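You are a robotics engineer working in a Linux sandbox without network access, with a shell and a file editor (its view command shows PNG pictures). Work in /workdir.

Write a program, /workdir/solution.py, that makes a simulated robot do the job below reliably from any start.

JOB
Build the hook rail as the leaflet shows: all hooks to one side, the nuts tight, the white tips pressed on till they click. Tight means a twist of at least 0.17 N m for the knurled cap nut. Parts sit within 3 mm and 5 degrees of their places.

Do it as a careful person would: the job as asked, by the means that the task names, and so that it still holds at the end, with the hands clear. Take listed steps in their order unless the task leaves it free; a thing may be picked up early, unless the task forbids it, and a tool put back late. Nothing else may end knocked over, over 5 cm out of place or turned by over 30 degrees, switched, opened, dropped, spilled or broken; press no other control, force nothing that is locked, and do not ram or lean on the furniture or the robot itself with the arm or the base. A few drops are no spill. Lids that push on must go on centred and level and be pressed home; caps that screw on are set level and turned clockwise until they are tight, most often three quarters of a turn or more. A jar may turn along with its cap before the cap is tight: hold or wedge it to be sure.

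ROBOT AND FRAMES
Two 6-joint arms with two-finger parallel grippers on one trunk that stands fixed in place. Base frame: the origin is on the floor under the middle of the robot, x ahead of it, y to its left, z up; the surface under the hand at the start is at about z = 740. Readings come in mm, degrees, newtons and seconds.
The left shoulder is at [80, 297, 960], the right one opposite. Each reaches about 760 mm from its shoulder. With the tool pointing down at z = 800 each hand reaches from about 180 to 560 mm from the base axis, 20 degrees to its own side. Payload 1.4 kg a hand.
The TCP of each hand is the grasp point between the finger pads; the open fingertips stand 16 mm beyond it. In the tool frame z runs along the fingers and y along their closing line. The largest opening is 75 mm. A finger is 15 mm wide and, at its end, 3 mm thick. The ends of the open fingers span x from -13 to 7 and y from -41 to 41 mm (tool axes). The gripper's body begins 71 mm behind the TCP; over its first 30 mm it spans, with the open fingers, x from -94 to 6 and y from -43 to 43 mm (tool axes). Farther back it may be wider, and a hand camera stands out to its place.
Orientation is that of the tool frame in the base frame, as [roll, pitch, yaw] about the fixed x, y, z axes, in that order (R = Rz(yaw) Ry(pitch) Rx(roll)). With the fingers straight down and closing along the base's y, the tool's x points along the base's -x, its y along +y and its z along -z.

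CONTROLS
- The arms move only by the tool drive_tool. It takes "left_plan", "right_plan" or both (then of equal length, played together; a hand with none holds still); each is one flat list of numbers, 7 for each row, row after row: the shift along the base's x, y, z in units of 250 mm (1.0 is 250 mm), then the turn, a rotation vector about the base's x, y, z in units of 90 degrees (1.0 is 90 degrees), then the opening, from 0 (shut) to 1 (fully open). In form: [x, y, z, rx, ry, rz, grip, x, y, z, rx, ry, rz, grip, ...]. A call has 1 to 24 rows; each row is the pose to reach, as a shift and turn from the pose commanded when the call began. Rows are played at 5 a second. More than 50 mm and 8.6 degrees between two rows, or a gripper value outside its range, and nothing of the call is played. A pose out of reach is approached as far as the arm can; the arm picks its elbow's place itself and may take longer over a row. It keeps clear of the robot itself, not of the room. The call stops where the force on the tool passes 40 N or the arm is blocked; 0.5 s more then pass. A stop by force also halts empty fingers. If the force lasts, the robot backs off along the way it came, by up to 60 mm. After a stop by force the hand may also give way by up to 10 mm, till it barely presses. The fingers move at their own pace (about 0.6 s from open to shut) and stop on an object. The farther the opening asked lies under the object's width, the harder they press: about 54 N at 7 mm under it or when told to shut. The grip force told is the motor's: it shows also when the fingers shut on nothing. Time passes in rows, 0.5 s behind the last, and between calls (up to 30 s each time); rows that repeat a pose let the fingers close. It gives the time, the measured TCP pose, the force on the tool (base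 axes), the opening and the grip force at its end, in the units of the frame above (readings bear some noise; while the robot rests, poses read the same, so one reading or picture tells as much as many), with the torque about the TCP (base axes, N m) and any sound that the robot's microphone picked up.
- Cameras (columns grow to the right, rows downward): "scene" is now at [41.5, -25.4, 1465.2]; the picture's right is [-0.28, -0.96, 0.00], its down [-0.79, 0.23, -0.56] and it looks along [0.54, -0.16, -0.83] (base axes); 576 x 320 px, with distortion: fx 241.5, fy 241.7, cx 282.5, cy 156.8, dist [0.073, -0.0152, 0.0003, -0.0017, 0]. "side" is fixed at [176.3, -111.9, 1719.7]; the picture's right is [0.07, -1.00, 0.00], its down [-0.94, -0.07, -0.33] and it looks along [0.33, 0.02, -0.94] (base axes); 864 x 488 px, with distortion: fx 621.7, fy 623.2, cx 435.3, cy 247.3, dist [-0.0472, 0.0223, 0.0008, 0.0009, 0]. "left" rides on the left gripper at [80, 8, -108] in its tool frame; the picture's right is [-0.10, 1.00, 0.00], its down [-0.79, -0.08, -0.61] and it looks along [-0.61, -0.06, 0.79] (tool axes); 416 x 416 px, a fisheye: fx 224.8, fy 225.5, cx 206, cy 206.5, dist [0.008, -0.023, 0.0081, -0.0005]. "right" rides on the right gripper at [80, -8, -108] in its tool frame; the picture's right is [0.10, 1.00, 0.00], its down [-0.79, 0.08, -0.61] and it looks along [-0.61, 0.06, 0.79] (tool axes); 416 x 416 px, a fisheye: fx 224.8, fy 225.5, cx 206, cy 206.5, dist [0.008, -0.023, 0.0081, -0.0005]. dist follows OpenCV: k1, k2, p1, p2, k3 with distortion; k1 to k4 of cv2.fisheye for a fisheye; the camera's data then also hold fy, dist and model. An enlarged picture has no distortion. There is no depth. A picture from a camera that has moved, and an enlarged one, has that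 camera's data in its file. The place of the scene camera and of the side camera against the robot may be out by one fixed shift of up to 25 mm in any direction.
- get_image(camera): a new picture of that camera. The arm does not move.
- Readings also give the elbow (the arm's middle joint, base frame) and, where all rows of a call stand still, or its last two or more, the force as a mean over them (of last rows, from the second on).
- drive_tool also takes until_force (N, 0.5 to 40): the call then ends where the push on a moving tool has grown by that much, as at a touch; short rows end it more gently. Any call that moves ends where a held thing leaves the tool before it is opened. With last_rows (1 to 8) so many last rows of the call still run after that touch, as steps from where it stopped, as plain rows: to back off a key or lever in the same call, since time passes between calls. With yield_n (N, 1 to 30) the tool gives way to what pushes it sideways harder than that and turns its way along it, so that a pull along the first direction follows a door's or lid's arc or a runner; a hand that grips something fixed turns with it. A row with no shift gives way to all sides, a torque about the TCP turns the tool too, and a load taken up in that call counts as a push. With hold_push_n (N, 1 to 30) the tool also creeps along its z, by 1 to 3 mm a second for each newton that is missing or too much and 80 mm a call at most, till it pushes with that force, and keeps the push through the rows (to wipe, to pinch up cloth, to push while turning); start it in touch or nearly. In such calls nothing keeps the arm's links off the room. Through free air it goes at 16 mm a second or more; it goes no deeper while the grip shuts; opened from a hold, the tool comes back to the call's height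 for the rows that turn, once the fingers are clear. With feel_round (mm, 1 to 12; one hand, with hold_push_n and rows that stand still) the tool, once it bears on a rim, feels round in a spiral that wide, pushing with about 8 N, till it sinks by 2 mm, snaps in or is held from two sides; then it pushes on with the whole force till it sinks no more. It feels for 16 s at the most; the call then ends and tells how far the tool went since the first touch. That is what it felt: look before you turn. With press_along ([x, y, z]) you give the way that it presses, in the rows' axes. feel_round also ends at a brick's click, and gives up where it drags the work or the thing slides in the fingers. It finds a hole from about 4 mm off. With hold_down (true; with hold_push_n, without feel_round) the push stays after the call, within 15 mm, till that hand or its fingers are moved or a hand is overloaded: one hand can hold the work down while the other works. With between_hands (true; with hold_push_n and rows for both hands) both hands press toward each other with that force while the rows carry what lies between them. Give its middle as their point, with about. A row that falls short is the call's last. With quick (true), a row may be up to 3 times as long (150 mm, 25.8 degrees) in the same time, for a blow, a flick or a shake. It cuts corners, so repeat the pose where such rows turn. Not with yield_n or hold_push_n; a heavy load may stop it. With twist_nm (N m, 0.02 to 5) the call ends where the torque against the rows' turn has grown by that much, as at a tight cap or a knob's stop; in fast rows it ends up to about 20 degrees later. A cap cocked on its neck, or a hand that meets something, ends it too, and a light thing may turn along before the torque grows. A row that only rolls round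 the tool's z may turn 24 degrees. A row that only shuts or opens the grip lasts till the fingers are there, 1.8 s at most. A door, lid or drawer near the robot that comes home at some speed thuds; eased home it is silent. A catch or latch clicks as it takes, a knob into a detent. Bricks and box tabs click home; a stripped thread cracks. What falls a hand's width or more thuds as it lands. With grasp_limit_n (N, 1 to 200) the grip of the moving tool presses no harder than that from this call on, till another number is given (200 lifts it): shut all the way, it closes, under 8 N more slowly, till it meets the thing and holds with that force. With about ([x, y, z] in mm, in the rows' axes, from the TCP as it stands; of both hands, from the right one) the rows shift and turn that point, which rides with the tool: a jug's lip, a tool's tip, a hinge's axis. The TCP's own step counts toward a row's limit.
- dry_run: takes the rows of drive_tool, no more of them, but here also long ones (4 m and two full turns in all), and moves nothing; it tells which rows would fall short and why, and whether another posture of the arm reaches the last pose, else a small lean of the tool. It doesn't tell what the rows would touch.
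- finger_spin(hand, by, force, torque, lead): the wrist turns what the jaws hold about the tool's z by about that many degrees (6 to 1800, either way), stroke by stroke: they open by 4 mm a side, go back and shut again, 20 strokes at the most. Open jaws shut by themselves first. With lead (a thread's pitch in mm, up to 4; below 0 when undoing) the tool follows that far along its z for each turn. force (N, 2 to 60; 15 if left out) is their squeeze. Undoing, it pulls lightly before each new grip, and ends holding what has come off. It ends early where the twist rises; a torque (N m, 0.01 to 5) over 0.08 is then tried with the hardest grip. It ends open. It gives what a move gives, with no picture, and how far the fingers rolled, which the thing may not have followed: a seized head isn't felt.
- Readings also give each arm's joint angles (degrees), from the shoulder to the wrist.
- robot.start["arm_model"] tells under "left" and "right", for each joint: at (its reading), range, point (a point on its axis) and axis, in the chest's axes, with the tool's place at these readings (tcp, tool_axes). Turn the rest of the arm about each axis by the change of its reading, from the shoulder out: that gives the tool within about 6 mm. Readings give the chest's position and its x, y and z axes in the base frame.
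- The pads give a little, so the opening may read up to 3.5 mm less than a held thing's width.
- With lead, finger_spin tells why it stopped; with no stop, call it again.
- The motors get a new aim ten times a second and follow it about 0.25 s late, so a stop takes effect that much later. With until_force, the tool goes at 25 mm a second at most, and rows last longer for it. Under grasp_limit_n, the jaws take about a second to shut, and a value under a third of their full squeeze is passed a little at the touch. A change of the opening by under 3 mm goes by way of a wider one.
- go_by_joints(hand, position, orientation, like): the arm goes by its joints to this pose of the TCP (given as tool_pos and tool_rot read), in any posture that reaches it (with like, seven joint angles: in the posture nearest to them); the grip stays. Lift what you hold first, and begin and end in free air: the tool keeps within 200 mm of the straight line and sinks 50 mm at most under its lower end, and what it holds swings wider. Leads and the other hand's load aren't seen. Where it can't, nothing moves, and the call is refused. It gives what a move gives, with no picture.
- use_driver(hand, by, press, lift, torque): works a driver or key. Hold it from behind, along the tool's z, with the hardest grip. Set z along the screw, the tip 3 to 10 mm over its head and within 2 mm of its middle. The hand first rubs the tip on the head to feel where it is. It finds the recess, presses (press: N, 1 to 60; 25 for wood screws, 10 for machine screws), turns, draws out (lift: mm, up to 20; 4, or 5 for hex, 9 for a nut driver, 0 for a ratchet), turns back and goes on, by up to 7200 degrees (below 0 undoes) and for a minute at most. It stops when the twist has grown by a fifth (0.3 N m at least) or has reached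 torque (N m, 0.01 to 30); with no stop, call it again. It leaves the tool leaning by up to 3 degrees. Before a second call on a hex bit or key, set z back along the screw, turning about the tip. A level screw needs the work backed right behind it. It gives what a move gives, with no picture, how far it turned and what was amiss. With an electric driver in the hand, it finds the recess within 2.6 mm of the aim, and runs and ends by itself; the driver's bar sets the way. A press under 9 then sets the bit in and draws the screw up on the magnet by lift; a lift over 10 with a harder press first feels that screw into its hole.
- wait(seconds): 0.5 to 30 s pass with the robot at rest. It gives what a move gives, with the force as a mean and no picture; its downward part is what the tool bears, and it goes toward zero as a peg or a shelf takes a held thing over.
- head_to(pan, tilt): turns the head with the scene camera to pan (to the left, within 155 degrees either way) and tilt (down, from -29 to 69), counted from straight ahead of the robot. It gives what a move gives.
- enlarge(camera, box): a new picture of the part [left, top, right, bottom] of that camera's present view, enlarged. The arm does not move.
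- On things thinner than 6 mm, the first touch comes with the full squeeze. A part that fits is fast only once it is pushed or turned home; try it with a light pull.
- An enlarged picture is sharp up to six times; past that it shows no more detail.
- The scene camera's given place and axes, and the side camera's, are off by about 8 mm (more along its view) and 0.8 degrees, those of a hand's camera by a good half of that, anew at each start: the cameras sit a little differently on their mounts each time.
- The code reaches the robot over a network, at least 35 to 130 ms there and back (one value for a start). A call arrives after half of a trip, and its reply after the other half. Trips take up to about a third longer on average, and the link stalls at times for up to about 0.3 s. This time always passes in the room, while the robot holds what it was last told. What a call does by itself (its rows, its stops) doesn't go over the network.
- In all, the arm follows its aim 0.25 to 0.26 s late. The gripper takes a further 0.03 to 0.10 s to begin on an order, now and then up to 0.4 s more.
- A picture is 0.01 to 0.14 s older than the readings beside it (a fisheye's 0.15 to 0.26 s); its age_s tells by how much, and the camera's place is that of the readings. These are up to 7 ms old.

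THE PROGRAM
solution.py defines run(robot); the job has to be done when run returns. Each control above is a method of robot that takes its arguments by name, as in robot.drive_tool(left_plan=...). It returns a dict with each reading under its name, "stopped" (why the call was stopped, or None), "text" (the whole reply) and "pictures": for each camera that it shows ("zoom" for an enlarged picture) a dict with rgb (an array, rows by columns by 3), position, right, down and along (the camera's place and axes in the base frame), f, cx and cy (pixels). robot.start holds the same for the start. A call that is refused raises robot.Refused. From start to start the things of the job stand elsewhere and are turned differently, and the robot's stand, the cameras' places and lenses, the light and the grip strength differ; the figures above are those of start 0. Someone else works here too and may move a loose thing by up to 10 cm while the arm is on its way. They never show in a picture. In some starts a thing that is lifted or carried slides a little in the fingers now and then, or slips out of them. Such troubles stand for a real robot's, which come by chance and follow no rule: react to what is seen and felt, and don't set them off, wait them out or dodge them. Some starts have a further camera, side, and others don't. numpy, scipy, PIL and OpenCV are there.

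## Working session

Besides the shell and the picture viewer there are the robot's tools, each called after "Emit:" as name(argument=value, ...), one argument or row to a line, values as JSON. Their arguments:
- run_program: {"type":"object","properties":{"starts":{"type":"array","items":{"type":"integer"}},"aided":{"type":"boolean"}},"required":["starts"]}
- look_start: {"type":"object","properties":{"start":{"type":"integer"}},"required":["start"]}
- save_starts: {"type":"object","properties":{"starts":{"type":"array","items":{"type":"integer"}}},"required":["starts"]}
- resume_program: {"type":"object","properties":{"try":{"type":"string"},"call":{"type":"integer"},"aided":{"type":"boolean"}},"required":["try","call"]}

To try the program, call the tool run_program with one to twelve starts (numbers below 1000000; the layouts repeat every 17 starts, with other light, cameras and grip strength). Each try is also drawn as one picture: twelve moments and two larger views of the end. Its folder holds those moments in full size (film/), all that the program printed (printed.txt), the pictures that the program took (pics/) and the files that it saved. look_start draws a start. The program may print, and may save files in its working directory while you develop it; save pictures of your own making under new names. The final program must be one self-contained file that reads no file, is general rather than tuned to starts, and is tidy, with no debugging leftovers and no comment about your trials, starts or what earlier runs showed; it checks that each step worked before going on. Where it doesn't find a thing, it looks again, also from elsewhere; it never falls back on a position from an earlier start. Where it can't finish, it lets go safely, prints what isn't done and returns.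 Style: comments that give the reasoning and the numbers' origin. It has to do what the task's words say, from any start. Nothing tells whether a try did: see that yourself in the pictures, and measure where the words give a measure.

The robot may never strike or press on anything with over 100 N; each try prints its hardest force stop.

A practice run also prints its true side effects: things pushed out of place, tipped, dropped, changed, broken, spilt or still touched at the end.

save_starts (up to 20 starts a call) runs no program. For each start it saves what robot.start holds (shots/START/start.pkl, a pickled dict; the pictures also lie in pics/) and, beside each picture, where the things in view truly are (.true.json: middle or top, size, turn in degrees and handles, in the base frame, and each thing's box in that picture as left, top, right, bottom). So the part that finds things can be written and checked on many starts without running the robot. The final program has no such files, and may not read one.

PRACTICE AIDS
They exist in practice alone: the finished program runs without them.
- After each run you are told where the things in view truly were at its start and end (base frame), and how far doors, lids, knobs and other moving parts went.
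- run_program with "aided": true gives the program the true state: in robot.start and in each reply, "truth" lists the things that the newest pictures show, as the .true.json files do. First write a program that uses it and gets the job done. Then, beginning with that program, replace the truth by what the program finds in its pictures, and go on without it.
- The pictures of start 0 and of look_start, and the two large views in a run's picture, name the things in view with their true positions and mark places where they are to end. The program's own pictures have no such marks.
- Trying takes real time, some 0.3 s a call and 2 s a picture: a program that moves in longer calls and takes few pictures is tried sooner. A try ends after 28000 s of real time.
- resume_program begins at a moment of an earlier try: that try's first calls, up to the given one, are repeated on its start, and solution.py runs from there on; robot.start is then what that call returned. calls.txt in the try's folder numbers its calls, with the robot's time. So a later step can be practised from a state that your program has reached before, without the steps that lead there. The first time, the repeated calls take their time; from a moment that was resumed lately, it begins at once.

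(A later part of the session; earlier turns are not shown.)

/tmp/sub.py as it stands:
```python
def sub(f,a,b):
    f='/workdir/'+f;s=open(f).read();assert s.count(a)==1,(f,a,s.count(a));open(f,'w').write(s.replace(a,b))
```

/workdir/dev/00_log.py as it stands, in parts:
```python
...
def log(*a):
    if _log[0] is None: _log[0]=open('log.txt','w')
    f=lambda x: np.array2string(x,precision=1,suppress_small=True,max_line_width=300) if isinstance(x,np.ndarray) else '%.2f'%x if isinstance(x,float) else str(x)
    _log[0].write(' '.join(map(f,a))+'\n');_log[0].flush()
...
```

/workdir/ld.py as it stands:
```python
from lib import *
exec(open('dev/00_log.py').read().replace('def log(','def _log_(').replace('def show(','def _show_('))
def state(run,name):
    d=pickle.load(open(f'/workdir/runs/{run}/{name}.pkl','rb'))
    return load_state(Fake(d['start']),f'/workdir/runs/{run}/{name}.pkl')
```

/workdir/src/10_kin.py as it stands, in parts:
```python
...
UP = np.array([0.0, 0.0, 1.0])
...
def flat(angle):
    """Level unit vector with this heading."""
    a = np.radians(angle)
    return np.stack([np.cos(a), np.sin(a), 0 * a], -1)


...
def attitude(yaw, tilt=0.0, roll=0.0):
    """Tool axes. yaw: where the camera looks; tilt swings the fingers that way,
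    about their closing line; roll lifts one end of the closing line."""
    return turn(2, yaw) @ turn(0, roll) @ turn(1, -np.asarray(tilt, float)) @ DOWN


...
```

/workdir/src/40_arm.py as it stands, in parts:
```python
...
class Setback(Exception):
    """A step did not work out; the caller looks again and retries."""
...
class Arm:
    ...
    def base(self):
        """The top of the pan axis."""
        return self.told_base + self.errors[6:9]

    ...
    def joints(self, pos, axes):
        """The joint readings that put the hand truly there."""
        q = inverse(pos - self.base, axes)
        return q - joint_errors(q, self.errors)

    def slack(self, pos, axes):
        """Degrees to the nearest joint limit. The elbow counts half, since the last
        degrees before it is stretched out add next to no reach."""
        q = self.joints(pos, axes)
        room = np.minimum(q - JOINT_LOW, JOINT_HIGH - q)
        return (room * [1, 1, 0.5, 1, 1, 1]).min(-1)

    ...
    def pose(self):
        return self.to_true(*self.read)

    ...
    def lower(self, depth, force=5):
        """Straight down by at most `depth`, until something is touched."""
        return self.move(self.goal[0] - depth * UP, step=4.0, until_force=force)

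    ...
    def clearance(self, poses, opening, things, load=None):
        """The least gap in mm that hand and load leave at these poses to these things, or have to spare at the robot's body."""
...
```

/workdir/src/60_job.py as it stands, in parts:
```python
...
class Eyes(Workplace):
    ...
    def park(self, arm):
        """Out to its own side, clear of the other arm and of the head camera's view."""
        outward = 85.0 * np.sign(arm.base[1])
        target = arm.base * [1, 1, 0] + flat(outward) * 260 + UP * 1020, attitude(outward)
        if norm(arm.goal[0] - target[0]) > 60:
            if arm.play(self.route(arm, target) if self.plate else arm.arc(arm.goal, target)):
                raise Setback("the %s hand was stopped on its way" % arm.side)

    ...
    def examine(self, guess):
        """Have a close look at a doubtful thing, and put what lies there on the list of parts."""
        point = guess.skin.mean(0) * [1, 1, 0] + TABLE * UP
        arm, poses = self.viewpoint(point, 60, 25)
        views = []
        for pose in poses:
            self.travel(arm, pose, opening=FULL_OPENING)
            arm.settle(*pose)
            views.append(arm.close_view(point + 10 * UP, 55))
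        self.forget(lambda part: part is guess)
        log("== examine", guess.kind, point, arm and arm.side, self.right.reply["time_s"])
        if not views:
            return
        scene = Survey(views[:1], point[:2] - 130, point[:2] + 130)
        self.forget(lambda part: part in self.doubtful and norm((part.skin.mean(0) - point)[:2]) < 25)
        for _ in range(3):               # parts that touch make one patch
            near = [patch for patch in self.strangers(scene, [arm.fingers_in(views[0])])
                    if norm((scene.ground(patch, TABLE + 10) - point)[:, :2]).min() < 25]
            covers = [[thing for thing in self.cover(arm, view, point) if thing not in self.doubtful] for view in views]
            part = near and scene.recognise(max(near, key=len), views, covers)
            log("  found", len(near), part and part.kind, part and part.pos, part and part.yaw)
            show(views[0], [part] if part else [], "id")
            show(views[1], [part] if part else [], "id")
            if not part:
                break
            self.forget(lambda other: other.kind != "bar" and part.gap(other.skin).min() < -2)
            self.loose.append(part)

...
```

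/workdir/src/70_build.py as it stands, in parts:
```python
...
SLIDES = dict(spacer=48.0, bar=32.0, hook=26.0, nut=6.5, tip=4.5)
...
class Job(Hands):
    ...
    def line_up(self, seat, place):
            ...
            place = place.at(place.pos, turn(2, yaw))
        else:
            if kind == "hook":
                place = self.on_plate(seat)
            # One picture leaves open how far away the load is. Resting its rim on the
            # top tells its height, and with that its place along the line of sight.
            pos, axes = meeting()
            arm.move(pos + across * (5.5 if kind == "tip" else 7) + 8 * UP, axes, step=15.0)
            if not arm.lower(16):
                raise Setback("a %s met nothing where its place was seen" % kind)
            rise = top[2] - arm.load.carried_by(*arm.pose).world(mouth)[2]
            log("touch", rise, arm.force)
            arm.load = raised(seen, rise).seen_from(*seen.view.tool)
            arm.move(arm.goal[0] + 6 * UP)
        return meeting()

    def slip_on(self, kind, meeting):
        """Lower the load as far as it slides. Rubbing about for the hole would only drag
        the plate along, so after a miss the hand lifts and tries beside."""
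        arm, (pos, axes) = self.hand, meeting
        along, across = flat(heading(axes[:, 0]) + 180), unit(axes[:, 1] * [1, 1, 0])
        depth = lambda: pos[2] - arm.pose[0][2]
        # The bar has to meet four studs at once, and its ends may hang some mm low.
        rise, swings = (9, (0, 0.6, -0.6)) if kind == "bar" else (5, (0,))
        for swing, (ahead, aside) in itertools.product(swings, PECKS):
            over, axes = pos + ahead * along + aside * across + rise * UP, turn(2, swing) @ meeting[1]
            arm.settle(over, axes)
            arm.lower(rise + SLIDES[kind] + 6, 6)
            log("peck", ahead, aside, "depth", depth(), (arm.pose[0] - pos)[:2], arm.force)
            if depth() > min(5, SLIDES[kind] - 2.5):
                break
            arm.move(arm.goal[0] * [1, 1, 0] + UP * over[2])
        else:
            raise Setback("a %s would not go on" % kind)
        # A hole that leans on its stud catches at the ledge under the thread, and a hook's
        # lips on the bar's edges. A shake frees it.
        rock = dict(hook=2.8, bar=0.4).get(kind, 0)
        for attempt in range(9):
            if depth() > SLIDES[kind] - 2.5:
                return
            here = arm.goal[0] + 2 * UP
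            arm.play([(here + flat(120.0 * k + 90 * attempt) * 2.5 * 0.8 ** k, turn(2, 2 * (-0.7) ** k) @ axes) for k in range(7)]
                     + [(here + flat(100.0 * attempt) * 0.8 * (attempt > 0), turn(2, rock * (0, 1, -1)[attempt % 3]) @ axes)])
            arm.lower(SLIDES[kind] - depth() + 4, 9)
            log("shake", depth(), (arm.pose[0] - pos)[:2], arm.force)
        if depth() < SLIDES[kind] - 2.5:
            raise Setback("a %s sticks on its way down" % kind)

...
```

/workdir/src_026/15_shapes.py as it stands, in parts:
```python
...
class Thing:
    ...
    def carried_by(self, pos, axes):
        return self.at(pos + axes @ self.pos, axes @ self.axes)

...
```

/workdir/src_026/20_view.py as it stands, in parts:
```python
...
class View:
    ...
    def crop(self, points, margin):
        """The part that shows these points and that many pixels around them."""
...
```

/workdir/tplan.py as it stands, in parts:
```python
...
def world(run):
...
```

```bash
cd /workdir && grep -v "settle\|route\|^    " runs/030_start69/log.txt | awk '/STATE cal/{p=1} p' | cut -c1-260 | head -150; ls runs/030_start69/ | grep map
```

```text
STATE cal 107.90 call 111 {'drive_tool': [58, 104.3], 'head_to': [1, 0.7], 'get_image': [3, 4.199999999999999], 'enlarge': [49, 53.90000000000001]}
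== sweep [ 210. -300.  740.] right []
== sweep [210. -80. 740.] right [('tip', array([216., -29., 740.])), ('tip', array([172.,  43., 740.])), ('hook', array([ 154., -100.,  740.])), ('nut', array([142., -37., 740.])), ('nut', array([142.,   6., 740.]))]
== examine tip [216.4 -29.1 740. ] right 209.40
  found 1 tip [213.9 -26.6 741. ] 0.00
  found 0 [] [] []
== examine tip [171.5  42.9 740. ] None 209.40
== examine hook [138.7 -96.6 740. ] None 209.40
== examine nut [142.1 -36.6 740. ] None 209.40
== examine nut [141.7   6.  740. ] None 209.40
== clear hook 0 -29.61 right [ 254.9 -430.3  740. ] [ 340. -540.  740.] 209.40
look hook [-2.2 -3.9  0.3] 2.75 0.67
look hook [ 0.3  0.3 -0. ] 0.10 0.72
shut 5.80 [-0.3 -0.3  0. ] [-0.3  0.1 -1. ]
held 5.80 [-0.6  0.2 -0.5] [ 0.2  1.  -0.5] 0.65
held 5.80 [-0.1 -0.4 -0.4] [ 0.9 -0.5  0.6] 0.65
set down True [-1.   0.3  1.5]
== clear tip -40 10.00 right [213.9 -26.6 741. ] [ 340. -360.  740.] 258.60
look tip [ 0.3 -0.   1.7] 0.00 1.00
look tip [ 0.1 -0.2  2.7] 0.00 1.00
shut 13.90 [ 0.  -1.   6.6] [-0.8  0.8  1.7]
held 13.90 [1.8 0.2 0.1] [-0.5  2.  -0.3] 1.00
held 13.90 [ 0.3 -0.  -0.2] [ 0.1  0.8 -0. ] 0.97
set down True [-1.   2.   0.9]
== fetch spacer 0 0.00 0.00 spacer right 2.50 [327.1  56.2 740. ] [430.3 -69.  747.3] 31.03 293.00
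look spacer [0.9 3.3 0.8] 0.00 0.73
look spacer [-0.5 -0.5  0.7] 0.00 0.89
shut 18.40 [1.5 1.7 0.9] [ 0.1 -0.3 -0.2]
held 18.40 [ 3.   0.1 -0.9] [-0.3  0.4 -0. ] 0.95
held 18.40 [ 0.1  0.1 -0.1] [-0.2  0.2 -0. ] 0.96
pin [0.3 1.5 0.6] 0.70
touch 1.88 [-2.8 -1.2  0.6]
peck 0 0 depth 47.68 [ 0.5 -0.3] [-0.8 -0.6  0.7]
== fetch spacer 5 0.00 0.00 spacer right 2.50 [457.9  24.9 740. ] [ 432.  -152.9  747.3] 20.95 330.80
look spacer [ 1.   2.8 -0.8] 0.00 0.86
look spacer [ 0.1  0.4 -0.8] 0.00 0.87
shut 17.70 [0.8 1.1 0.3] [-0.  -0.5  0. ]
held 17.70 [-0.2  0.2  0.3] [-0.5  0.9  0. ] 0.96
held 17.70 [0. 0. 0.] [-0.  0. -0.] 0.93
pin [-0.1 -1.1 -0.2] 0.65
touch 1.61 [-0.4  0.3  0.8]
peck 0 0 depth 47.02 [-0.3  0.3] [1.2 0.  2.4]
== fetch spacer 20 0.00 0.00 spacer right 2.50 [576.2 -49.1 740. ] [ 433.3 -238.7  747.3] 10.97 366.10
look spacer [-1.2  2.  -2.1] 0.00 0.76
look spacer [ 0.8 -0.1 -1.5] 0.00 0.80
shut 17.70 [-0.7  0.1  1.6] [-0.3  0.  -1. ]
held 17.70 [-0.8  0.2  0.4] [-0.5  0.3  0.1] 0.97
held 17.70 [-0.  0.  0.] [0. 0. 0.] 0.98
pin [-0.2  0.  -0.9] 0.81
touch 0.11 [-1.3  0.1  0.5]
peck 0 0 depth 46.50 [ 0.4 -0.1] [-1.3 -1.2 -0.4]
== fetch spacer 20 0.00 0.00 spacer right 2.50 [495.5  84.1 740. ] [ 434.6 -323.7  747.3] -9.05 401.10
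look spacer [ 0.9  3.1 -0.9] 0.00 0.80
look spacer [-0.5  0.1  0.4] 0.00 0.87
shut 17.70 [ 0.4 -1.   1.4] [-0.9 -0.6  0.3]
held 17.70 [-0.2  0.2  0.2] [-0.6  0.2  0.2] 0.95
held 17.70 [ 0.  0. -0.] [-0.1  0.   0.1] 0.97
pin [ 0.2 -0.2 -0.6] 0.73
touch 0.25 [0.1 0.5 1.7]
peck 0 0 depth 44.43 [-0.4 -0.2] [ 0.8 -0.3  1.5]
shake 44.61 [-0.3 -0. ] [1.3 0.4 2.5]
shake 44.62 [-0.1  0.1] [-1.  -0.7  3.3]
shake 44.63 [-0.   0.3] [0.  0.4 1. ]
shake 44.61 [-0.3 -0.9] [0.4 0.4 2.3]
shake 44.72 [-0.   0.4] [-0.1 -0.3  2.1]
shake 44.53 [-0.  -0.2] [-0.5 -0.8  2.8]
shake 44.34 [-0.3 -0.3] [-2.   0.2  1.3]
shake 44.72 [-0.3 -0.2] [ 0.2 -0.1  2.9]
shake 44.52 [-0.3  0.6] [-1.   0.   2.3]
SETBACK a spacer sticks on its way down 468.90
follow [ 0.4 -0.1  0.7] 0.17 0.64
survey 492.40 bar 509 -123, hook 522 -570, hook 433 -456, hook 274 -331, hook 339 -540, nut 627 77, nut 402 222, nut 275 -184, nut 266 -67, tip 354 -254, tip 319 -108, tip 248 -521, tip 339 -358, doubtful spacer 494 88, [ 432.6 -196.3  739.3]
== examine spacer [493.6  87.8 740. ] right 515.00
  found 1 spacer [495.2  90.1 738.6] 0.00
  found 0 [] [] []
== fetch spacer 20 0.00 0.00 spacer right 2.50 [495.2  90.1 738.6] [ 434.8 -323.8  747.3] -9.02 515.00
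look spacer [-0.5 -0.7  0.8] 0.00 0.79
look spacer [-1.6 -0.9  0.8] 0.00 0.87
shut 17.70 [-3.4 -3.5  1.2] [-0.7 -0.8 -0.4]
held 17.70 [-0.   0.2 -1. ] [-0.6  0.2  0.2] 0.95
held 17.70 [ 0.1 -0.  -0.1] [-0.1  0.1  0. ] 0.96
pin [-0.6 -0.8 -0.5] 0.72
touch 0.51 [0.3 1.3 1.3]
peck 0 0 depth 46.48 [0.1 0.3] [0.7 0.  1.9]
STATE spacer 560.80 call 311 {'drive_tool': [208, 498.00000000000006], 'head_to': [2, 1.2999999999999998], 'get_image': [6, 7.6], 'enlarge': [95, 109.50000000000004]}
== fetch bar 0 90 0 bar right 2.50 [ 509.3 -123.2  754. ] [ 432.3 -197.   763.3] 0.84 560.80
look bar [-0.1 -0.9 -0.8] -0.24 0.85
look bar [0.6 0.2 0.7] 0.22 0.80
shut 29.20 [-2.6 -1.   0.1] [-0.7 -0.  -0.3]
held 29.20 [-0.8 -0.   0.2] [-0.2 -0.6 -0.1] 0.99
STOP right stopped in row 13 (right hand): the held thing left the tool; the commanded pose is now the measured one [ 400.1 -191.1  826.1] [-2.5  0.2  0.6]
SETBACK a bar has slipped out of the hand 586.10
follow [-0.9  0.4  0.7] -0.25 0.49
survey 595.80 hook 522 -570, hook 433 -456, hook 274 -331, hook 339 -540, nut 627 77, nut 402 222, nut 275 -184, nut 266 -67, tip 354 -254, tip 319 -108, tip 248 -521, tip 339 -358, doubtful spacer 466 -1, [ 432.3 -197.   739.3]
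== examine spacer [466.5  -1.  740. ] right 616.60
  found 1 None None None
follow [-0.8  2.4  0.7] -0.31 0.49
survey 632.10 hook 522 -570, hook 433 -456, hook 274 -331, hook 339 -540, nut 627 77, nut 402 222, nut 275 -184, nut 266 -67, tip 354 -254, tip 319 -108, tip 248 -521, tip 339 -358, doubtful spacer 463 1, [ 432.3 -197.   739.3]
== examine spacer [463.3   0.8 740. ] right 653.20
  found 1 None None None
SETBACK no bar is to be found 653.20
follow [ 0.2 -1.2  0.7] 0.36 0.49
survey 669.90 hook 522 -570, hook 433 -456, hook 274 -331, hook 339 -540, nut 627 77, nut 402 222, nut 275 -184, nut 266 -67, tip 354 -254, tip 319 -108, tip 248 -521, tip 339 -358, doubtful spacer 466 -3, [ 432.3 -197.   739.3]
== examine spacer [465.9  -2.8 740. ] right 690.70
  found 1 None None None
follow [0.5 0.6 0.7] 0.31 0.49
survey 705.70 hook 522 -570, hook 433 -456, hook 274 -331, hook 339 -540, nut 627 77, nut 402 222, nut 275 -184, nut 266 -67, tip 354 -254, tip 319 -108, tip 248 -521, tip 339 -358, doubtful spacer 467 -1, [ 432.3 -197.   739.3]
== examine spacer [466.6  -1.1 740. ] right 726.50
  found 0 [] [] []
SETBACK no bar is to be found 726.50
follow [0.5 0.6 0.7] 0.31 0.49
survey 737.10 hook 522 -570, hook 433 -456, hook 274 -331, hook 339 -540, nut 627 77, nut 402 222, nut 275 -184, nut 266 -67, tip 354 -254, tip 319 -108, tip 248 -521, tip 339 -358, doubtful spacer 467 -1, [ 432.3 -197.   739.3]
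== examine spacer [466.6  -1.1 740. ] right 758.40
  found 1 None None None
follow [0.5 0.6 0.7] 0.31 0.48
survey 774.00 hook 522 -570, hook 433 -456, hook 274 -331, hook 339 -540, nut 627 77, nut 402 222, nut 275 -184, nut 266 -67, tip 354 -254, tip 319 -108, tip 248 -521, tip 339 -358, doubtful spacer 463 -1, [ 432.3 -197.   739.3]
== examine spacer [462.6  -0.9 740. ] right 795.30
  found 1 None None None
SETBACK no bar is to be found 795.30
Not done, because no bar is to be found. The rail still lacks: 1 x bar, 4 x hook, 4 x nut, 4 x tip.
END
v000_map.jpg
v000_map.pkl
v041_map.jpg
v041_map.pkl
v042_map.jpg
v042_map.pkl
v075_map.jpg
v075_map.pkl
v091_map.jpg
v091_map.pkl
v094_map.jpg
v094_map.pkl
v097_map.jpg
v097_map.pkl
v100_map.jpg
v100_map.pkl
v103_map.jpg
v103_map.pkl
v106_map.jpg
v106_map.pkl
```

View /workdir/runs/030_start69/film.png

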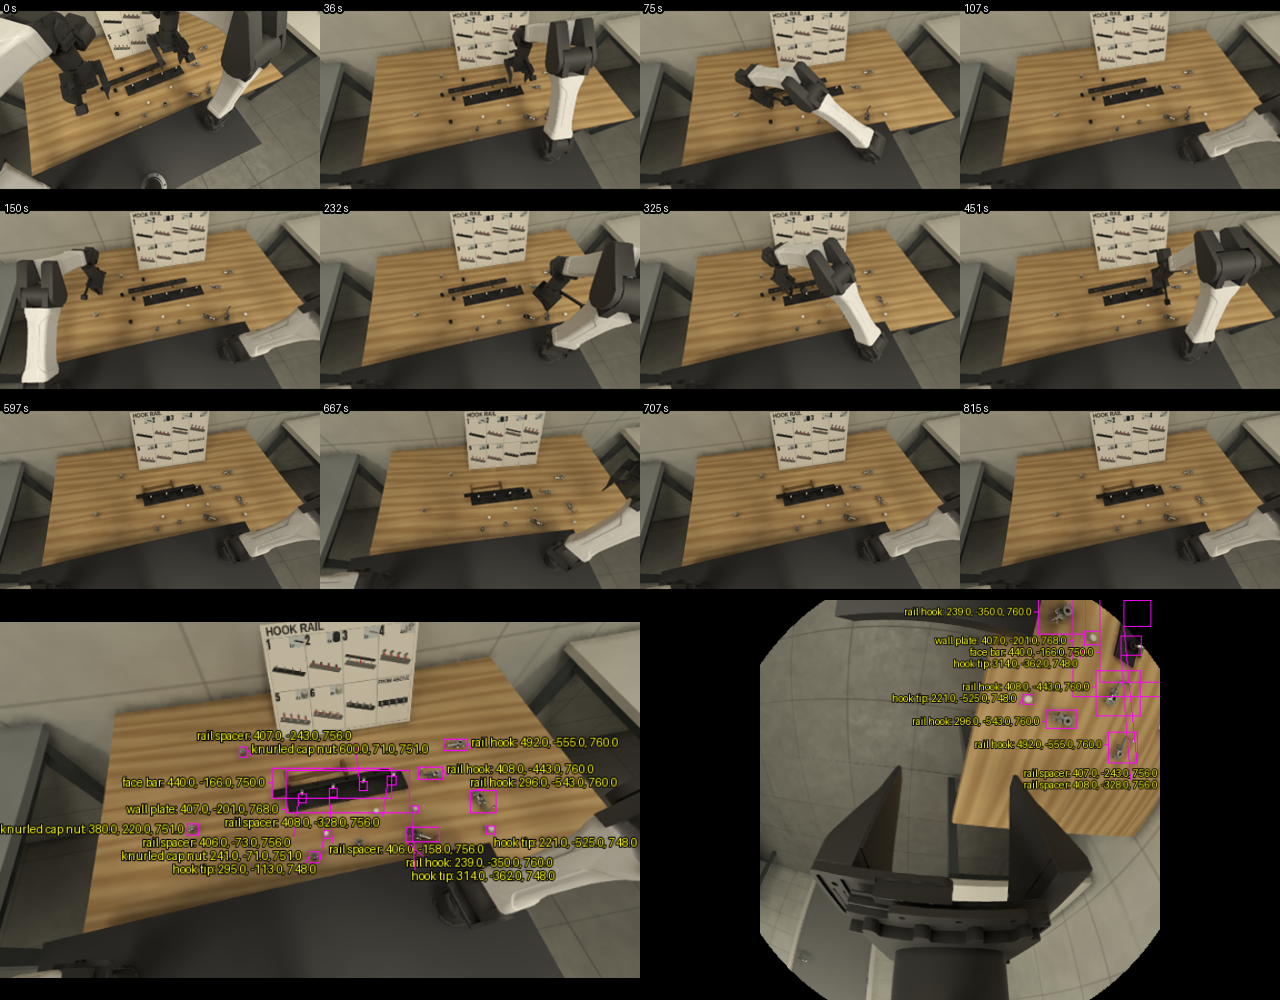

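```bash
cd /workdir; tail -5 runs/030_start66/calls.txt | cut -c1-700; grep -v "route\|^    " runs/030_start62/log.txt | awk '/STATE spacer/{p=1} p' | cut -c1-200 | head -120
```

```text
738 1232.1 s drive_tool
739 1232.8 s drive_tool
740 1233.6 s drive_tool
741 1235.0 s drive_tool
742 1239.1 s drive_tool
STATE spacer 332.00 call 208 {'drive_tool': [137, 310.7999999999999], 'head_to': [1, 1.5], 'get_image': [3, 4.3], 'enlarge': [67, 76.90000000000002]}
== fetch bar 0 90 -8 bar right 2.50 [ 591.8 -335.6  754. ] [ 472.9 -196.5  762.6] 5.49 332.00
  settle [ 0.1  0.2 -0.4] [0.1 0.2 0. ]
look bar [ 0.2  0.4 -2.4] 0.05 0.94
  settle [ 0.1  0.2 -0.7] [ 0.2  0.1 -0. ]
look bar [ 2.9 -1.7  0.6] 0.17 0.60
shut 29.50 [-2.4  0.4  0.1] [ 0.1  0.  -1.1]
held 29.50 [-0.1  0.4 -0.7] [-0.  -1.2 -0. ] 0.98
  settle [-1.1  1.5 -0.9] [0.1 0.4 0.1]
held 29.50 [ 0.2  0.1 -0.4] [-2.   0.2 -0.1] 0.91
  slab [-0.8 -0.  -0. ] -0.27 0.90
pin [-0.3 -2.5 -0.3] 0.61
  settle [-1.   0.4 -1. ] [ 0.3  0.5 -0.2]
peck 0 0 depth 7.95 [-0.2  0.4] [ 2.1  0.7 -1.6]
shake 29.22 [-0.5  1.6] [0.  0.3 3.2]
shake 29.34 [-0.8  0.7] [-3.3 -1.3  1.3]
shake 29.05 [-0.5 -0.5] [-1.1  0.1  1.8]
shake 29.28 [-1.   0.1] [-0.9 -1.4  1.1]
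shake 29.14 [-0.9  0. ] [-1.6  1.3 -0.3]
shake 29.23 [-0.4  1.2] [-0.5  0.2  1.4]
shake 29.23 [-0.6 -0.2] [-2.5 -0.3  0.3]
shake 29.39 [-0.8 -0.6] [-1.3  0.2  1.3]
shake 29.30 [-0.7  0.6] [-0.7 -0.6 -0.4]
SETBACK a bar sticks on its way down 398.80
STOP right a row fell short [  73.1 -558.2 1014.8] [ 0.6 -1.3  0.2]
SETBACK the right hand was stopped on its way 416.50
follow [-1.   2.3  1.4] -0.05 0.63
survey 416.50 bar 592 -336, hook 688 -602, hook 418 -577, hook 323 -439, hook 342 -361, nut 497 146, nut 355 146, nut 338 -204, nut 326 -62, tip 606 -547, tip 495 -417, tip 395 -107, tip 276 -202, dou
== fetch bar 0 90 -8 bar right 2.50 [ 591.5 -336.3  754. ] [ 472.7 -198.4  762.6] 5.49 416.50
  settle [-1.8  0.8 -0.6] [-0.1  0.3 -0.2]
look bar [ 0.2  0.4 -2.4] -0.04 0.98
  settle [ 0.7 -0.2  2.6] [ 0.1 -0.2 -0.2]
look bar [ 2.5 -1.4  0.3] 0.31 0.61
shut 29.50 [1.8 0.5 2.6] [0.3 0.7 1. ]
held 29.50 [-0.3  0.6 -1. ] [-1.9 -1.1 -0.1] 0.98
  settle [-1.6  1.5 -0.1] [ 0.2  0.6 -0.2]
held 29.50 [ 0.  -0.  -0.1] [-0.2  0.1  0. ] 0.91
  slab [-0.6 -0.  -0. ] -0.38 0.88
pin [ 0.4 -0.4 -0.6] 0.64
  settle [-1.2  0.1 -1.3] [ 0.   0.5 -0.2]
peck 0 0 depth 9.61 [-1.3  0.6] [ 1.7 -0.5 -3.3]
shake 28.86 [-0.8  0.7] [-1.9 -0.3  1.3]
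shake 28.87 [-0.8  0.9] [-2.1 -0.8  0.8]
shake 28.78 [-1.   0.9] [-0.9  0.2  1.7]
shake 28.77 [-0.9  0. ] [-1.2  0.2  1.4]
shake 28.91 [-1.  -0.3] [-2.8 -0.1 -0.8]
shake 28.97 [-1.   1.7] [-2.  -1.2 -0.3]
shake 28.90 [-1.  1.] [-1.7 -0.5  0.8]
shake 28.94 [-1.3 -0.4] [-1.6  0.7  2.4]
shake 28.66 [-1.2  0.7] [-2.9 -1.8 -0.1]
SETBACK a bar sticks on its way down 490.10
STOP right a row fell short [  72.8 -557.7 1016. ] [-0.6 -2.6  1.4]
SETBACK the right hand was stopped on its way 507.80
follow [-1.2  3.   1.4] -0.29 0.65
survey 507.80 bar 590 -336, hook 688 -602, hook 418 -577, hook 323 -439, hook 342 -361, nut 497 146, nut 355 146, nut 338 -204, nut 326 -62, tip 606 -547, tip 495 -417, tip 395 -107, tip 276 -202, dou
== fetch bar 0 90 -8 bar right 2.50 [ 590.3 -335.8  754. ] [ 473.1 -198.7  762.6] 5.49 507.80
  settle [-0.8  1.2 -0.3] [-0.1 -0.  -0.2]
look bar [ 0.4 -2.1 -2.3] -0.17 0.98
  settle [-0.2  1.9  0.9] [-0.1 -0.1 -0. ]
look bar [2.4 0.7 1.5] 0.48 0.61
shut 29.50 [0.7 0.  2.4] [0.1 0.8 1.1]
held 29.50 [-0.2  0.5  0.2] [-1.8 -1.2 -0.1] 0.98
  settle [-1.4  1.8 -0.7] [0.2 0.4 0.1]
held 29.50 [ 0. -0. -0.] [-0.2 -0.   0. ] 0.92
  slab [-0.6 -0.  -0. ] -0.50 0.88
pin [-0.1  0.2 -0.5] 0.64
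  settle [-1.1  0.2 -1.2] [ 0.2  0.5 -0.1]
peck 0 0 depth 8.01 [-0.5 -0.8] [ 0.2  0.4 -2.3]
shake 29.00 [-0.6 -0.4] [1.3 0.8 1.6]
shake 29.07 [-0.8  0.8] [-0.5  0.1  1.8]
shake 29.12 [-1.1  0.6] [-2.1 -1.   1.9]
shake 29.13 [-0.4 -0.8] [-0.3  0.5  1.6]
shake 29.22 [-0.9  0.6] [-2.8 -1.2 -0.1]
shake 28.82 [-0.7  1.2] [ 0.2 -0.3  0.7]
shake 29.18 [-0.9  0. ] [0.3 1.3 1.1]
shake 29.13 [-0.8 -0.3] [0.  0.8 1.5]
shake 29.02 [-0.5  0. ] [-2.8 -0.2  0.8]
SETBACK a bar sticks on its way down 579.70
STOP right a row fell short [  74.9 -561.8 1015. ] [ 0.  -1.9  0.8]
SETBACK the right hand was stopped on its way 596.90
follow [-1.9  2.2  1.4] 0.13 0.46
survey 596.90 bar 586 -336, hook 688 -602, hook 418 -577, hook 323 -439, hook 342 -361, nut 497 146, nut 355 146, nut 338 -204, nut 326 -62, tip 606 -547, tip 495 -417, tip 395 -107, tip 276 -202, dou
== fetch bar 0 90 -8 bar right 2.50 [ 586.5 -336.3  754. ] [ 473.  -198.6  762.6] 5.49 596.90
  settle [-0.3  0.5  0.8] [ 0.1  0.2 -0.4]
look bar [-0.1 -1.5 -2.5] -0.19 0.95
  settle [-0.1  1.4 -0.8] [ 0.1  0.1 -0.2]
look bar [2.5 0.1 0.8] 0.46 0.59
shut 29.50 [ 2.6 -0.3  1.7] [ 1.1 -0.   0.5]
held 29.50 [-0.1  0.4 -0.5] [-0.1 -1.2  0.1] 0.98
  settle [ 0.3  0.7 -0.1] [ 0.3  0.3 -0.2]
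held 29.50 [ 0.2  0.1 -0.3] [-1.9  0.1 -0.1] 0.89
  slab [-0.3 -0.  -0. ] -0.85 0.89
pin [ 0.4 -0.6 -0.3] 0.65
  settle [-1.1  0.7 -1.7] [0.1 0.4 0. ]
peck 0 0 depth 29.29 [ 0.1 -0.6] [-1.   1.1  2.3]
shake 29.42 [-0.4  0.3] [0.9 1.7 3.6]
shake 29.39 [-1.  1.] [-2.8 -0.9 -1.2]
shake 29.28 [-0.5  0.6] [-2.6 -0.3  0.4]
shake 29.23 [-0.7  0.2] [-2.  -0.7 -1.9]
shake 29.51 [-0.6  0.6] [-2.7 -0.1  0.9]
STATE bar 658.90 call 418 {'drive_tool': [274, 597.7999999999996], 'head_to': [4, 4.0], 'get_image': [6, 7.199999999999999], 'enlarge': [134, 132.70000000000002]}
== fetch hook 5 180 0.00 hook right 2.50 [ 342.  -361.4  740. ] [461.1 -72.1 764.6] -174.51 658.90
  settle [ 1.6  0.3 -0.6] [ 0.   0.5 -0.1]
look hook [-1.   1.5 -0.5] -0.54 0.51
  settle [ 0.6  0.2 -0.3] [-0.1  0.3 -0.2]
look hook [-0.  -0.8  0.1] 0.31 0.72
shut 18.70 [ 0.7 -0.7  1.8] [ 1.1  0.4 -0.4]
held 18.70 [ 0.3 -0.1 -0. ] [ 0.  -1.  -1.7] 0.66
  settle [ 1.7 -0.3 -0.8] [-0.3  0.1 -0. ]
held 18.70 [-0.2  0.1  0.2] [-0.5 -0.1  0.5] 0.62
pin [2.8 3.4 0.9] 0.78
touch -0.36 [-0.1  0.4  0.9]
  settle [ 1.  -0.3  0.5] [0.1 0.  0.1]
peck 0 0 depth 25.43 [0.4 0.9] [-0.4 -1.1  1.1]
== fetch hook 5 180 0.00 hook right 2.50 [ 417.9 -576.9  740. ] [ 470.8 -154.   764.6] -175.20 697.60
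  settle [-0.1 -0.  -0.8] [ 0.1  0.  -0.2]
look hook [ 2.5 -0.7 -0.2] -0.71 0.57
  settle [-0.3  1.4 -1.9] [-0.1  0.1 -0. ]
look hook [-0.9  1.3 -0.5] 0.76 0.70
shut 18.70 [-2.8  2.5  0.1] [-0.1 -0.6  0.7]
```

```bash
cd /workdir && python3 - <<'EOF'
import glob,collections
S=collections.defaultdict(list)
for f in sorted(glob.glob('runs/02[46]_*/log.txt')+glob.glob('runs/030_*/log.txt')):
    for l in open(f):
        w=l.split()
        if l.startswith('== fetch'): kind=w[2];cur=dict(seq=[],t=None,tilt=w[3:5],run=f.split('/')[1]);S[kind].append(cur)
        elif l.startswith('peck'): cur['seq']=[float(w[4])]
        elif l.startswith('shake'): cur['seq'].append(float(w[1]))
        elif l.startswith('touch'): cur['t']=float(w[1])
for k in ('spacer','bar','hook'):
    print(k)
    for c in S[k]:
        if len(c['seq'])>1: print('  ',c['run'],c['tilt'],c['t'],' '.join('%.1f'%d for d in c['seq']))
    import numpy as np
    d=[c['seq'][0] for c in S[k] if len(c['seq'])==1];print('  first-time',len(d),np.round(np.percentile(d,[0,2,10,50,90,100]),1))
EOF
```

```text
spacer
   026_start49 ['30', '0.00'] -1.79 45.3 45.4 45.3 45.3 45.3 45.2 45.5
   030_start69 ['20', '0.00'] 0.25 44.4 44.6 44.6 44.6 44.6 44.7 44.5 44.3 44.7 44.5
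  first-time 142 [45.7 46.3 46.7 47.4 47.9 48.8]
bar
   024_start20 ['0', '90'] None 24.4 24.4 32.7
   024_start28 ['0', '90'] None 29.3 29.5 29.6
   024_start31 ['0', '90'] None 20.4 31.6
   024_start33 ['0', '-90'] None 25.0 33.0
   026_start34 ['0', '-90'] None 22.5 30.9
   026_start38 ['0', '90'] None 15.6 31.4
   026_start40 ['0', '90'] None 23.2 30.9
   026_start44 ['0', '90'] None 7.5 30.5
   026_start46 ['0', '-90'] None 8.2 23.8 23.8 23.7 32.0
   026_start47 ['20', '90'] None 23.1 31.7
   026_start48 ['5', '90'] None 23.2 23.3 23.4 23.0 23.2 31.8
   026_start49 ['0', '90'] None 29.3 29.3 29.3 29.2 29.1 29.2 29.3 29.4 29.7
   026_start65 ['5', '90'] None 21.7 31.5
   030_start112 ['0', '90'] None 17.9 30.7
   030_start54 ['0', '90'] None 15.3 31.2
   030_start62 ['0', '90'] None 8.0 29.2 29.3 29.1 29.3 29.1 29.2 29.2 29.4 29.3
   030_start62 ['0', '90'] None 9.6 28.9 28.9 28.8 28.8 28.9 29.0 28.9 28.9 28.7
   030_start62 ['0', '90'] None 8.0 29.0 29.1 29.1 29.1 29.2 28.8 29.2 29.1 29.0
   030_start62 ['0', '90'] None 29.3 29.4 29.4 29.3 29.2 29.5
   030_start66 ['0', '90'] None 15.0 18.4 22.5 26.2 30.5
   030_start67 ['0', '90'] None 15.7 32.0
   030_start82 ['5', '90'] None 14.8 15.0 15.3 15.3 31.6
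  first-time 15 [30.  30.2 30.5 31.2 31.8 32.5]
hook
   024_start18 ['0', '180'] 0.33 22.8 26.4
   024_start18 ['0', '180'] 3.52 22.6 24.5
   024_start19 ['10', '180'] -0.47 22.1 26.5
   024_start20 ['0', '180'] 2.75 22.6 26.8
   024_start20 ['0', '165'] 0.95 21.9 26.9
   024_start23 ['0', '195'] -1.53 21.6 22.1 23.2 26.0
   024_start23 ['0', '180'] 1.39 21.7 22.2 22.8 22.5 26.5
   024_start25 ['0', '-30'] -1.68 23.0 26.6
   024_start27 ['0', '180'] 1.0 21.4 25.6
   024_start28 ['5', '180'] 0.64 22.4 22.5 22.4 23.6
   024_start33 ['15', '180'] -0.14 23.1 27.1
   026_start34 ['5', '180'] -0.48 22.3 26.8
   026_start34 ['20', '180'] 0.49 21.5 26.1
   026_start38 ['0', '180'] 3.26 22.5 25.6
   026_start38 ['-10', '150'] 1.03 22.2 26.4
   026_start40 ['0', '180'] 0.76 22.1 22.4 23.0 26.5
   026_start40 ['0', '180'] 0.96 22.2 22.2 22.4 25.9
   026_start40 ['0', '180'] 1.95 22.1 22.2 22.2 24.4
   026_start41 ['0', '180'] -0.81 22.4 26.5
   026_start43 ['10', '150'] 1.54 22.2 22.1 25.9
   026_start43 ['0', '180'] 3.16 22.5 26.2
   026_start44 ['0', '165'] 3.45 21.5 26.1
   026_start44 ['0', '150'] 0.65 21.7 22.1 22.0 26.2
   026_start46 ['0', '180'] 0.45 22.9 27.0
   026_start47 ['0', '180'] -0.29 22.4 26.8
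   026_start48 ['10', '180'] -6.28 6.7 6.8 6.8 7.0 6.5 6.4 6.8 6.7 6.8 7.1
   026_start48 ['10', '180'] -0.84 21.8 21.6 26.1
   026_start49 ['0', '180'] 1.12 22.3 22.4 26.4
   026_start65 ['10', '180'] 2.15 21.9 23.1 26.0
   030_start53 ['15', '180'] 0.15 21.7 26.6
   030_start55 ['20', '195'] 1.23 22.0 25.4
   030_start56 ['5', '-30'] -0.12 22.1 22.9 26.4
   030_start59 ['0', '165'] 1.43 22.1 22.6 21.5 22.7 21.7 22.0 23.0 22.3 21.9 23.1
   030_start59 ['0', '165'] 2.62 21.5 21.4 26.0
   030_start62 ['0', '165'] 1.51 22.9 26.7
   030_start66 ['25', '180'] 0.05 22.6 25.8
   030_start67 ['15', '195'] -0.38 22.4 21.6 22.3 22.1 22.4 23.0 22.6 22.7 24.9
   030_start82 ['10', '195'] -8.69 7.7 9.5 9.1 9.1 9.4 8.5 9.5 8.7 9.6 9.0
   030_start82 ['10', '195'] -0.39 22.2 22.7 22.2 26.7
  first-time 96 [23.7 23.9 24.6 25.6 26.  27.6]
```

```bash
cd /workdir && export OMP_NUM_THREADS=1; cat > /tmp/t7.py <<'EOF'
import sys,re;sys.path.insert(0,'/workdir')
from ld import *
for r in ('030_start62','030_start66','030_start63','030_start59'):
  J=state(r,'cal')
  for arm in (J.right,J.left):
    outward = 85.0 * np.sign(arm.base[1])
    for out,z in ((260,1020),(280,980),(300,960),(300,940)):
        t = arm.base * [1, 1, 0] + flat(outward) * out + UP * z, attitude(outward)
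        print(r,arm.side,out,z,arm.joints(*t).round(),round(arm.slack(*t),1),round(arm.clearance([t],75,[]),1))
EOF
python3 /tmp/t7.py
```

```text
030_start62 right 260 1020 [-85.   7.  87.  89.  -1.   0.] -0.7 75.8
030_start62 right 280 980 [-85.  11.  92.  80.  -1.   0.] 7.7 72.2
030_start62 right 300 960 [-85.  16.  90.  77.  -1.   0.] 11.1 84.3
030_start62 right 300 940 [-85.  16.  94.  72.  -1.   0.] 15.5 84.9
030_start62 left 260 1020 [84.  8. 83. 85. -0.  0.] 3.2 87.0
030_start62 left 280 980 [84. 12. 89. 76. -0.  0.] 11.8 87.0
030_start62 left 300 960 [84. 16. 88. 73. -0.  0.] 15.3 87.0
030_start62 left 300 940 [84. 16. 92. 68. -0.  0.] 19.8 87.0
030_start66 right 260 1020 [-85.   8.  86.  89.   0.   0.] -0.6 78.2
030_start66 right 280 980 [-85.  12.  91.  80.   0.   0.] 7.8 75.0
030_start66 right 300 960 [-85.  16.  90.  77.   0.   0.] 11.2 87.0
030_start66 right 300 940 [-85.  17.  94.  72.   0.   0.] 15.6 87.0
030_start66 left 260 1020 [84.  8. 87. 87. -0. -1.] 1.4 82.5
030_start66 left 280 980 [84. 12. 91. 78. -0. -1.] 9.9 75.9
030_start66 left 300 960 [84. 16. 90. 75. -0. -1.] 13.3 87.0
030_start66 left 300 940 [84. 17. 94. 70. -0. -1.] 17.8 87.0
030_start63 right 260 1020 [-85.   8.  85.  84.  -1.   1.] 4.4 87.0
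030_start63 right 280 980 [-85.  12.  90.  75.  -1.   1.] 12.9 87.0
030_start63 right 300 960 [-85.  17.  89.  72.  -1.   1.] 16.3 87.0
030_start63 right 300 940 [-85.  17.  93.  67.  -1.   1.] 20.8 87.0
030_start63 left 260 1020 [85.  7. 88. 87. -0. -1.] 1.0 78.1
030_start63 left 280 980 [85. 11. 92. 79. -0. -1.] 9.4 71.4
030_start63 left 300 960 [85. 16. 91. 75. -0. -1.] 12.8 87.0
030_start63 left 300 940 [85. 16. 95. 71. -0. -1.] 17.3 87.0
030_start59 right 260 1020 [-85.   8.  86.  84.  -2.   1.] 4.3 87.0
030_start59 right 280 980 [-85.  11.  91.  75.  -2.   1.] 12.8 87.0
030_start59 right 300 960 [-85.  16.  90.  72.  -2.   1.] 16.2 87.0
030_start59 right 300 940 [-85.  16.  94.  67.  -2.   1.] 20.7 87.0
030_start59 left 260 1020 [85.  7. 87. 85. -3.  4.] 3.4 84.6
030_start59 left 280 980 [85. 11. 92. 76. -3.  4.] 11.8 87.0
030_start59 left 300 960 [85. 16. 91. 73. -3.  4.] 15.2 87.0
030_start59 left 300 940 [85. 16. 95. 68. -3.  4.] 19.7 87.0
```

```bash
cd /workdir && export OMP_NUM_THREADS=1; cat > /tmp/p3.py <<'EOF'
from sub import sub
sub('src/60_job.py','''flat(outward) * 260 + UP * 1020, attitude(outward)''','''flat(outward) * 290 + UP * 1020, attitude(outward, 12)''')
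sub('src/70_build.py','''        rock = dict(hook=2.8, bar=0.4).get(kind, 0)
        for attempt in range(9):
            if depth() > SLIDES[kind] - 2.5:
                return
''','''        rock = dict(hook=2.8, bar=0.4).get(kind, 0)
        for attempt in range(9):
            if depth() > enough:
                return
''')
sub('src/70_build.py','''        if depth() < SLIDES[kind] - 2.5:
''','''        if depth() < enough:
''')
sub('src/70_build.py','''            if depth() > min(5, SLIDES[kind] - 2.5):
''','''            if depth() > min(5, enough):
''')
sub('src/70_build.py','''        depth = lambda: pos[2] - arm.pose[0][2]
        # The bar has''','''        depth = lambda: pos[2] - arm.pose[0][2]
        # Depths read up to 4 mm short after a long slide, 2 mm after a short one. A hook on its lips is 4 mm high.
        enough = SLIDES[kind] - dict(spacer=6.0, bar=4.5).get(kind, 2.5)
        # The bar has''')
sub('src/70_build.py','''            if not arm.lower(16):
                raise Setback("a %s met nothing where its place was seen" % kind)
            rise = top[2] - arm.load.carried_by(*arm.pose).world(mouth)[2]
            log("touch", rise, arm.force)
''','''            for _ in range(3):
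                if not arm.lower(16):
                    raise Setback("a %s met nothing where its place was seen" % kind)
                rise = top[2] - arm.load.carried_by(*arm.pose).world(mouth)[2]
                log("touch", rise, arm.force)
                if rise > -3.5:          # no picture errs by more; then the joints' friction has passed for a touch
                    break
''')
EOF
PYTHONPATH=. python3 /tmp/p3.py; cat > /tmp/t7.py <<'EOF'
import sys,re;sys.path.insert(0,'/workdir')
from ld import *
for r in ('030_start62','030_start66','030_start63','030_start59'):
  J=state(r,'cal')
  for arm in (J.right,J.left):
    outward = 85.0 * np.sign(arm.base[1])
    t = arm.base * [1, 1, 0] + flat(outward) * 290 + UP * 1020, attitude(outward,12)
    print(r,arm.side,arm.joints(*t).round(),round(arm.slack(*t),1),round(arm.clearance([t],75,[]),1))
EOF
python3 /tmp/t7.py; cp -r src src_031pre; cat /workdir/start0/pics/000_scene.true.json 2>/dev/null | head -40; ls shots | head -3
```

```text
030_start62 right [-85.   2.  91.  77.  -1.   0.] 10.7 76.2
030_start62 left [84.  4. 87. 73. -0.  0.] 14.9 87.0
030_start66 right [-85.   3.  90.  77.   0.   0.] 10.8 84.2
030_start66 left [84.  3. 91. 75. -0. -1.] 13.0 87.0
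030_start63 right [-85.   4.  89.  72.  -1.   1.] 15.9 87.0
030_start63 left [85.  3. 92. 75. -0. -1.] 12.6 84.8
030_start59 right [-85.   3.  90.  72.  -2.   1.] 15.9 87.0
030_start59 left [85.  3. 91. 73. -3.  4.] 14.8 87.0
0
1
10
```

```bash
cd /workdir && python3 - <<'EOF'
from PIL import Image
im=Image.open('runs/030_start69/v091_map.jpg');print(im.size)
im2=Image.open('runs/030_start69/v092_id.jpg');im3=Image.open('runs/030_start69/v093_id.jpg')
import pickle,numpy as np
d=pickle.load(open('runs/030_start69/v091_map.pkl','rb'))[0]
raw=Image.fromarray((255*(d['rgb']/255.)**.7).astype('uint8')).crop((520,330,1160,680)).resize((1280,700),Image.BICUBIC)
W=Image.new('RGB',(1280,1116));W.paste(raw,(0,0));W.paste(im2,(0,700));W.paste(im3,(420,700));W.save('pics/m.png')
EOF
```

```text
(1586, 1001)
```

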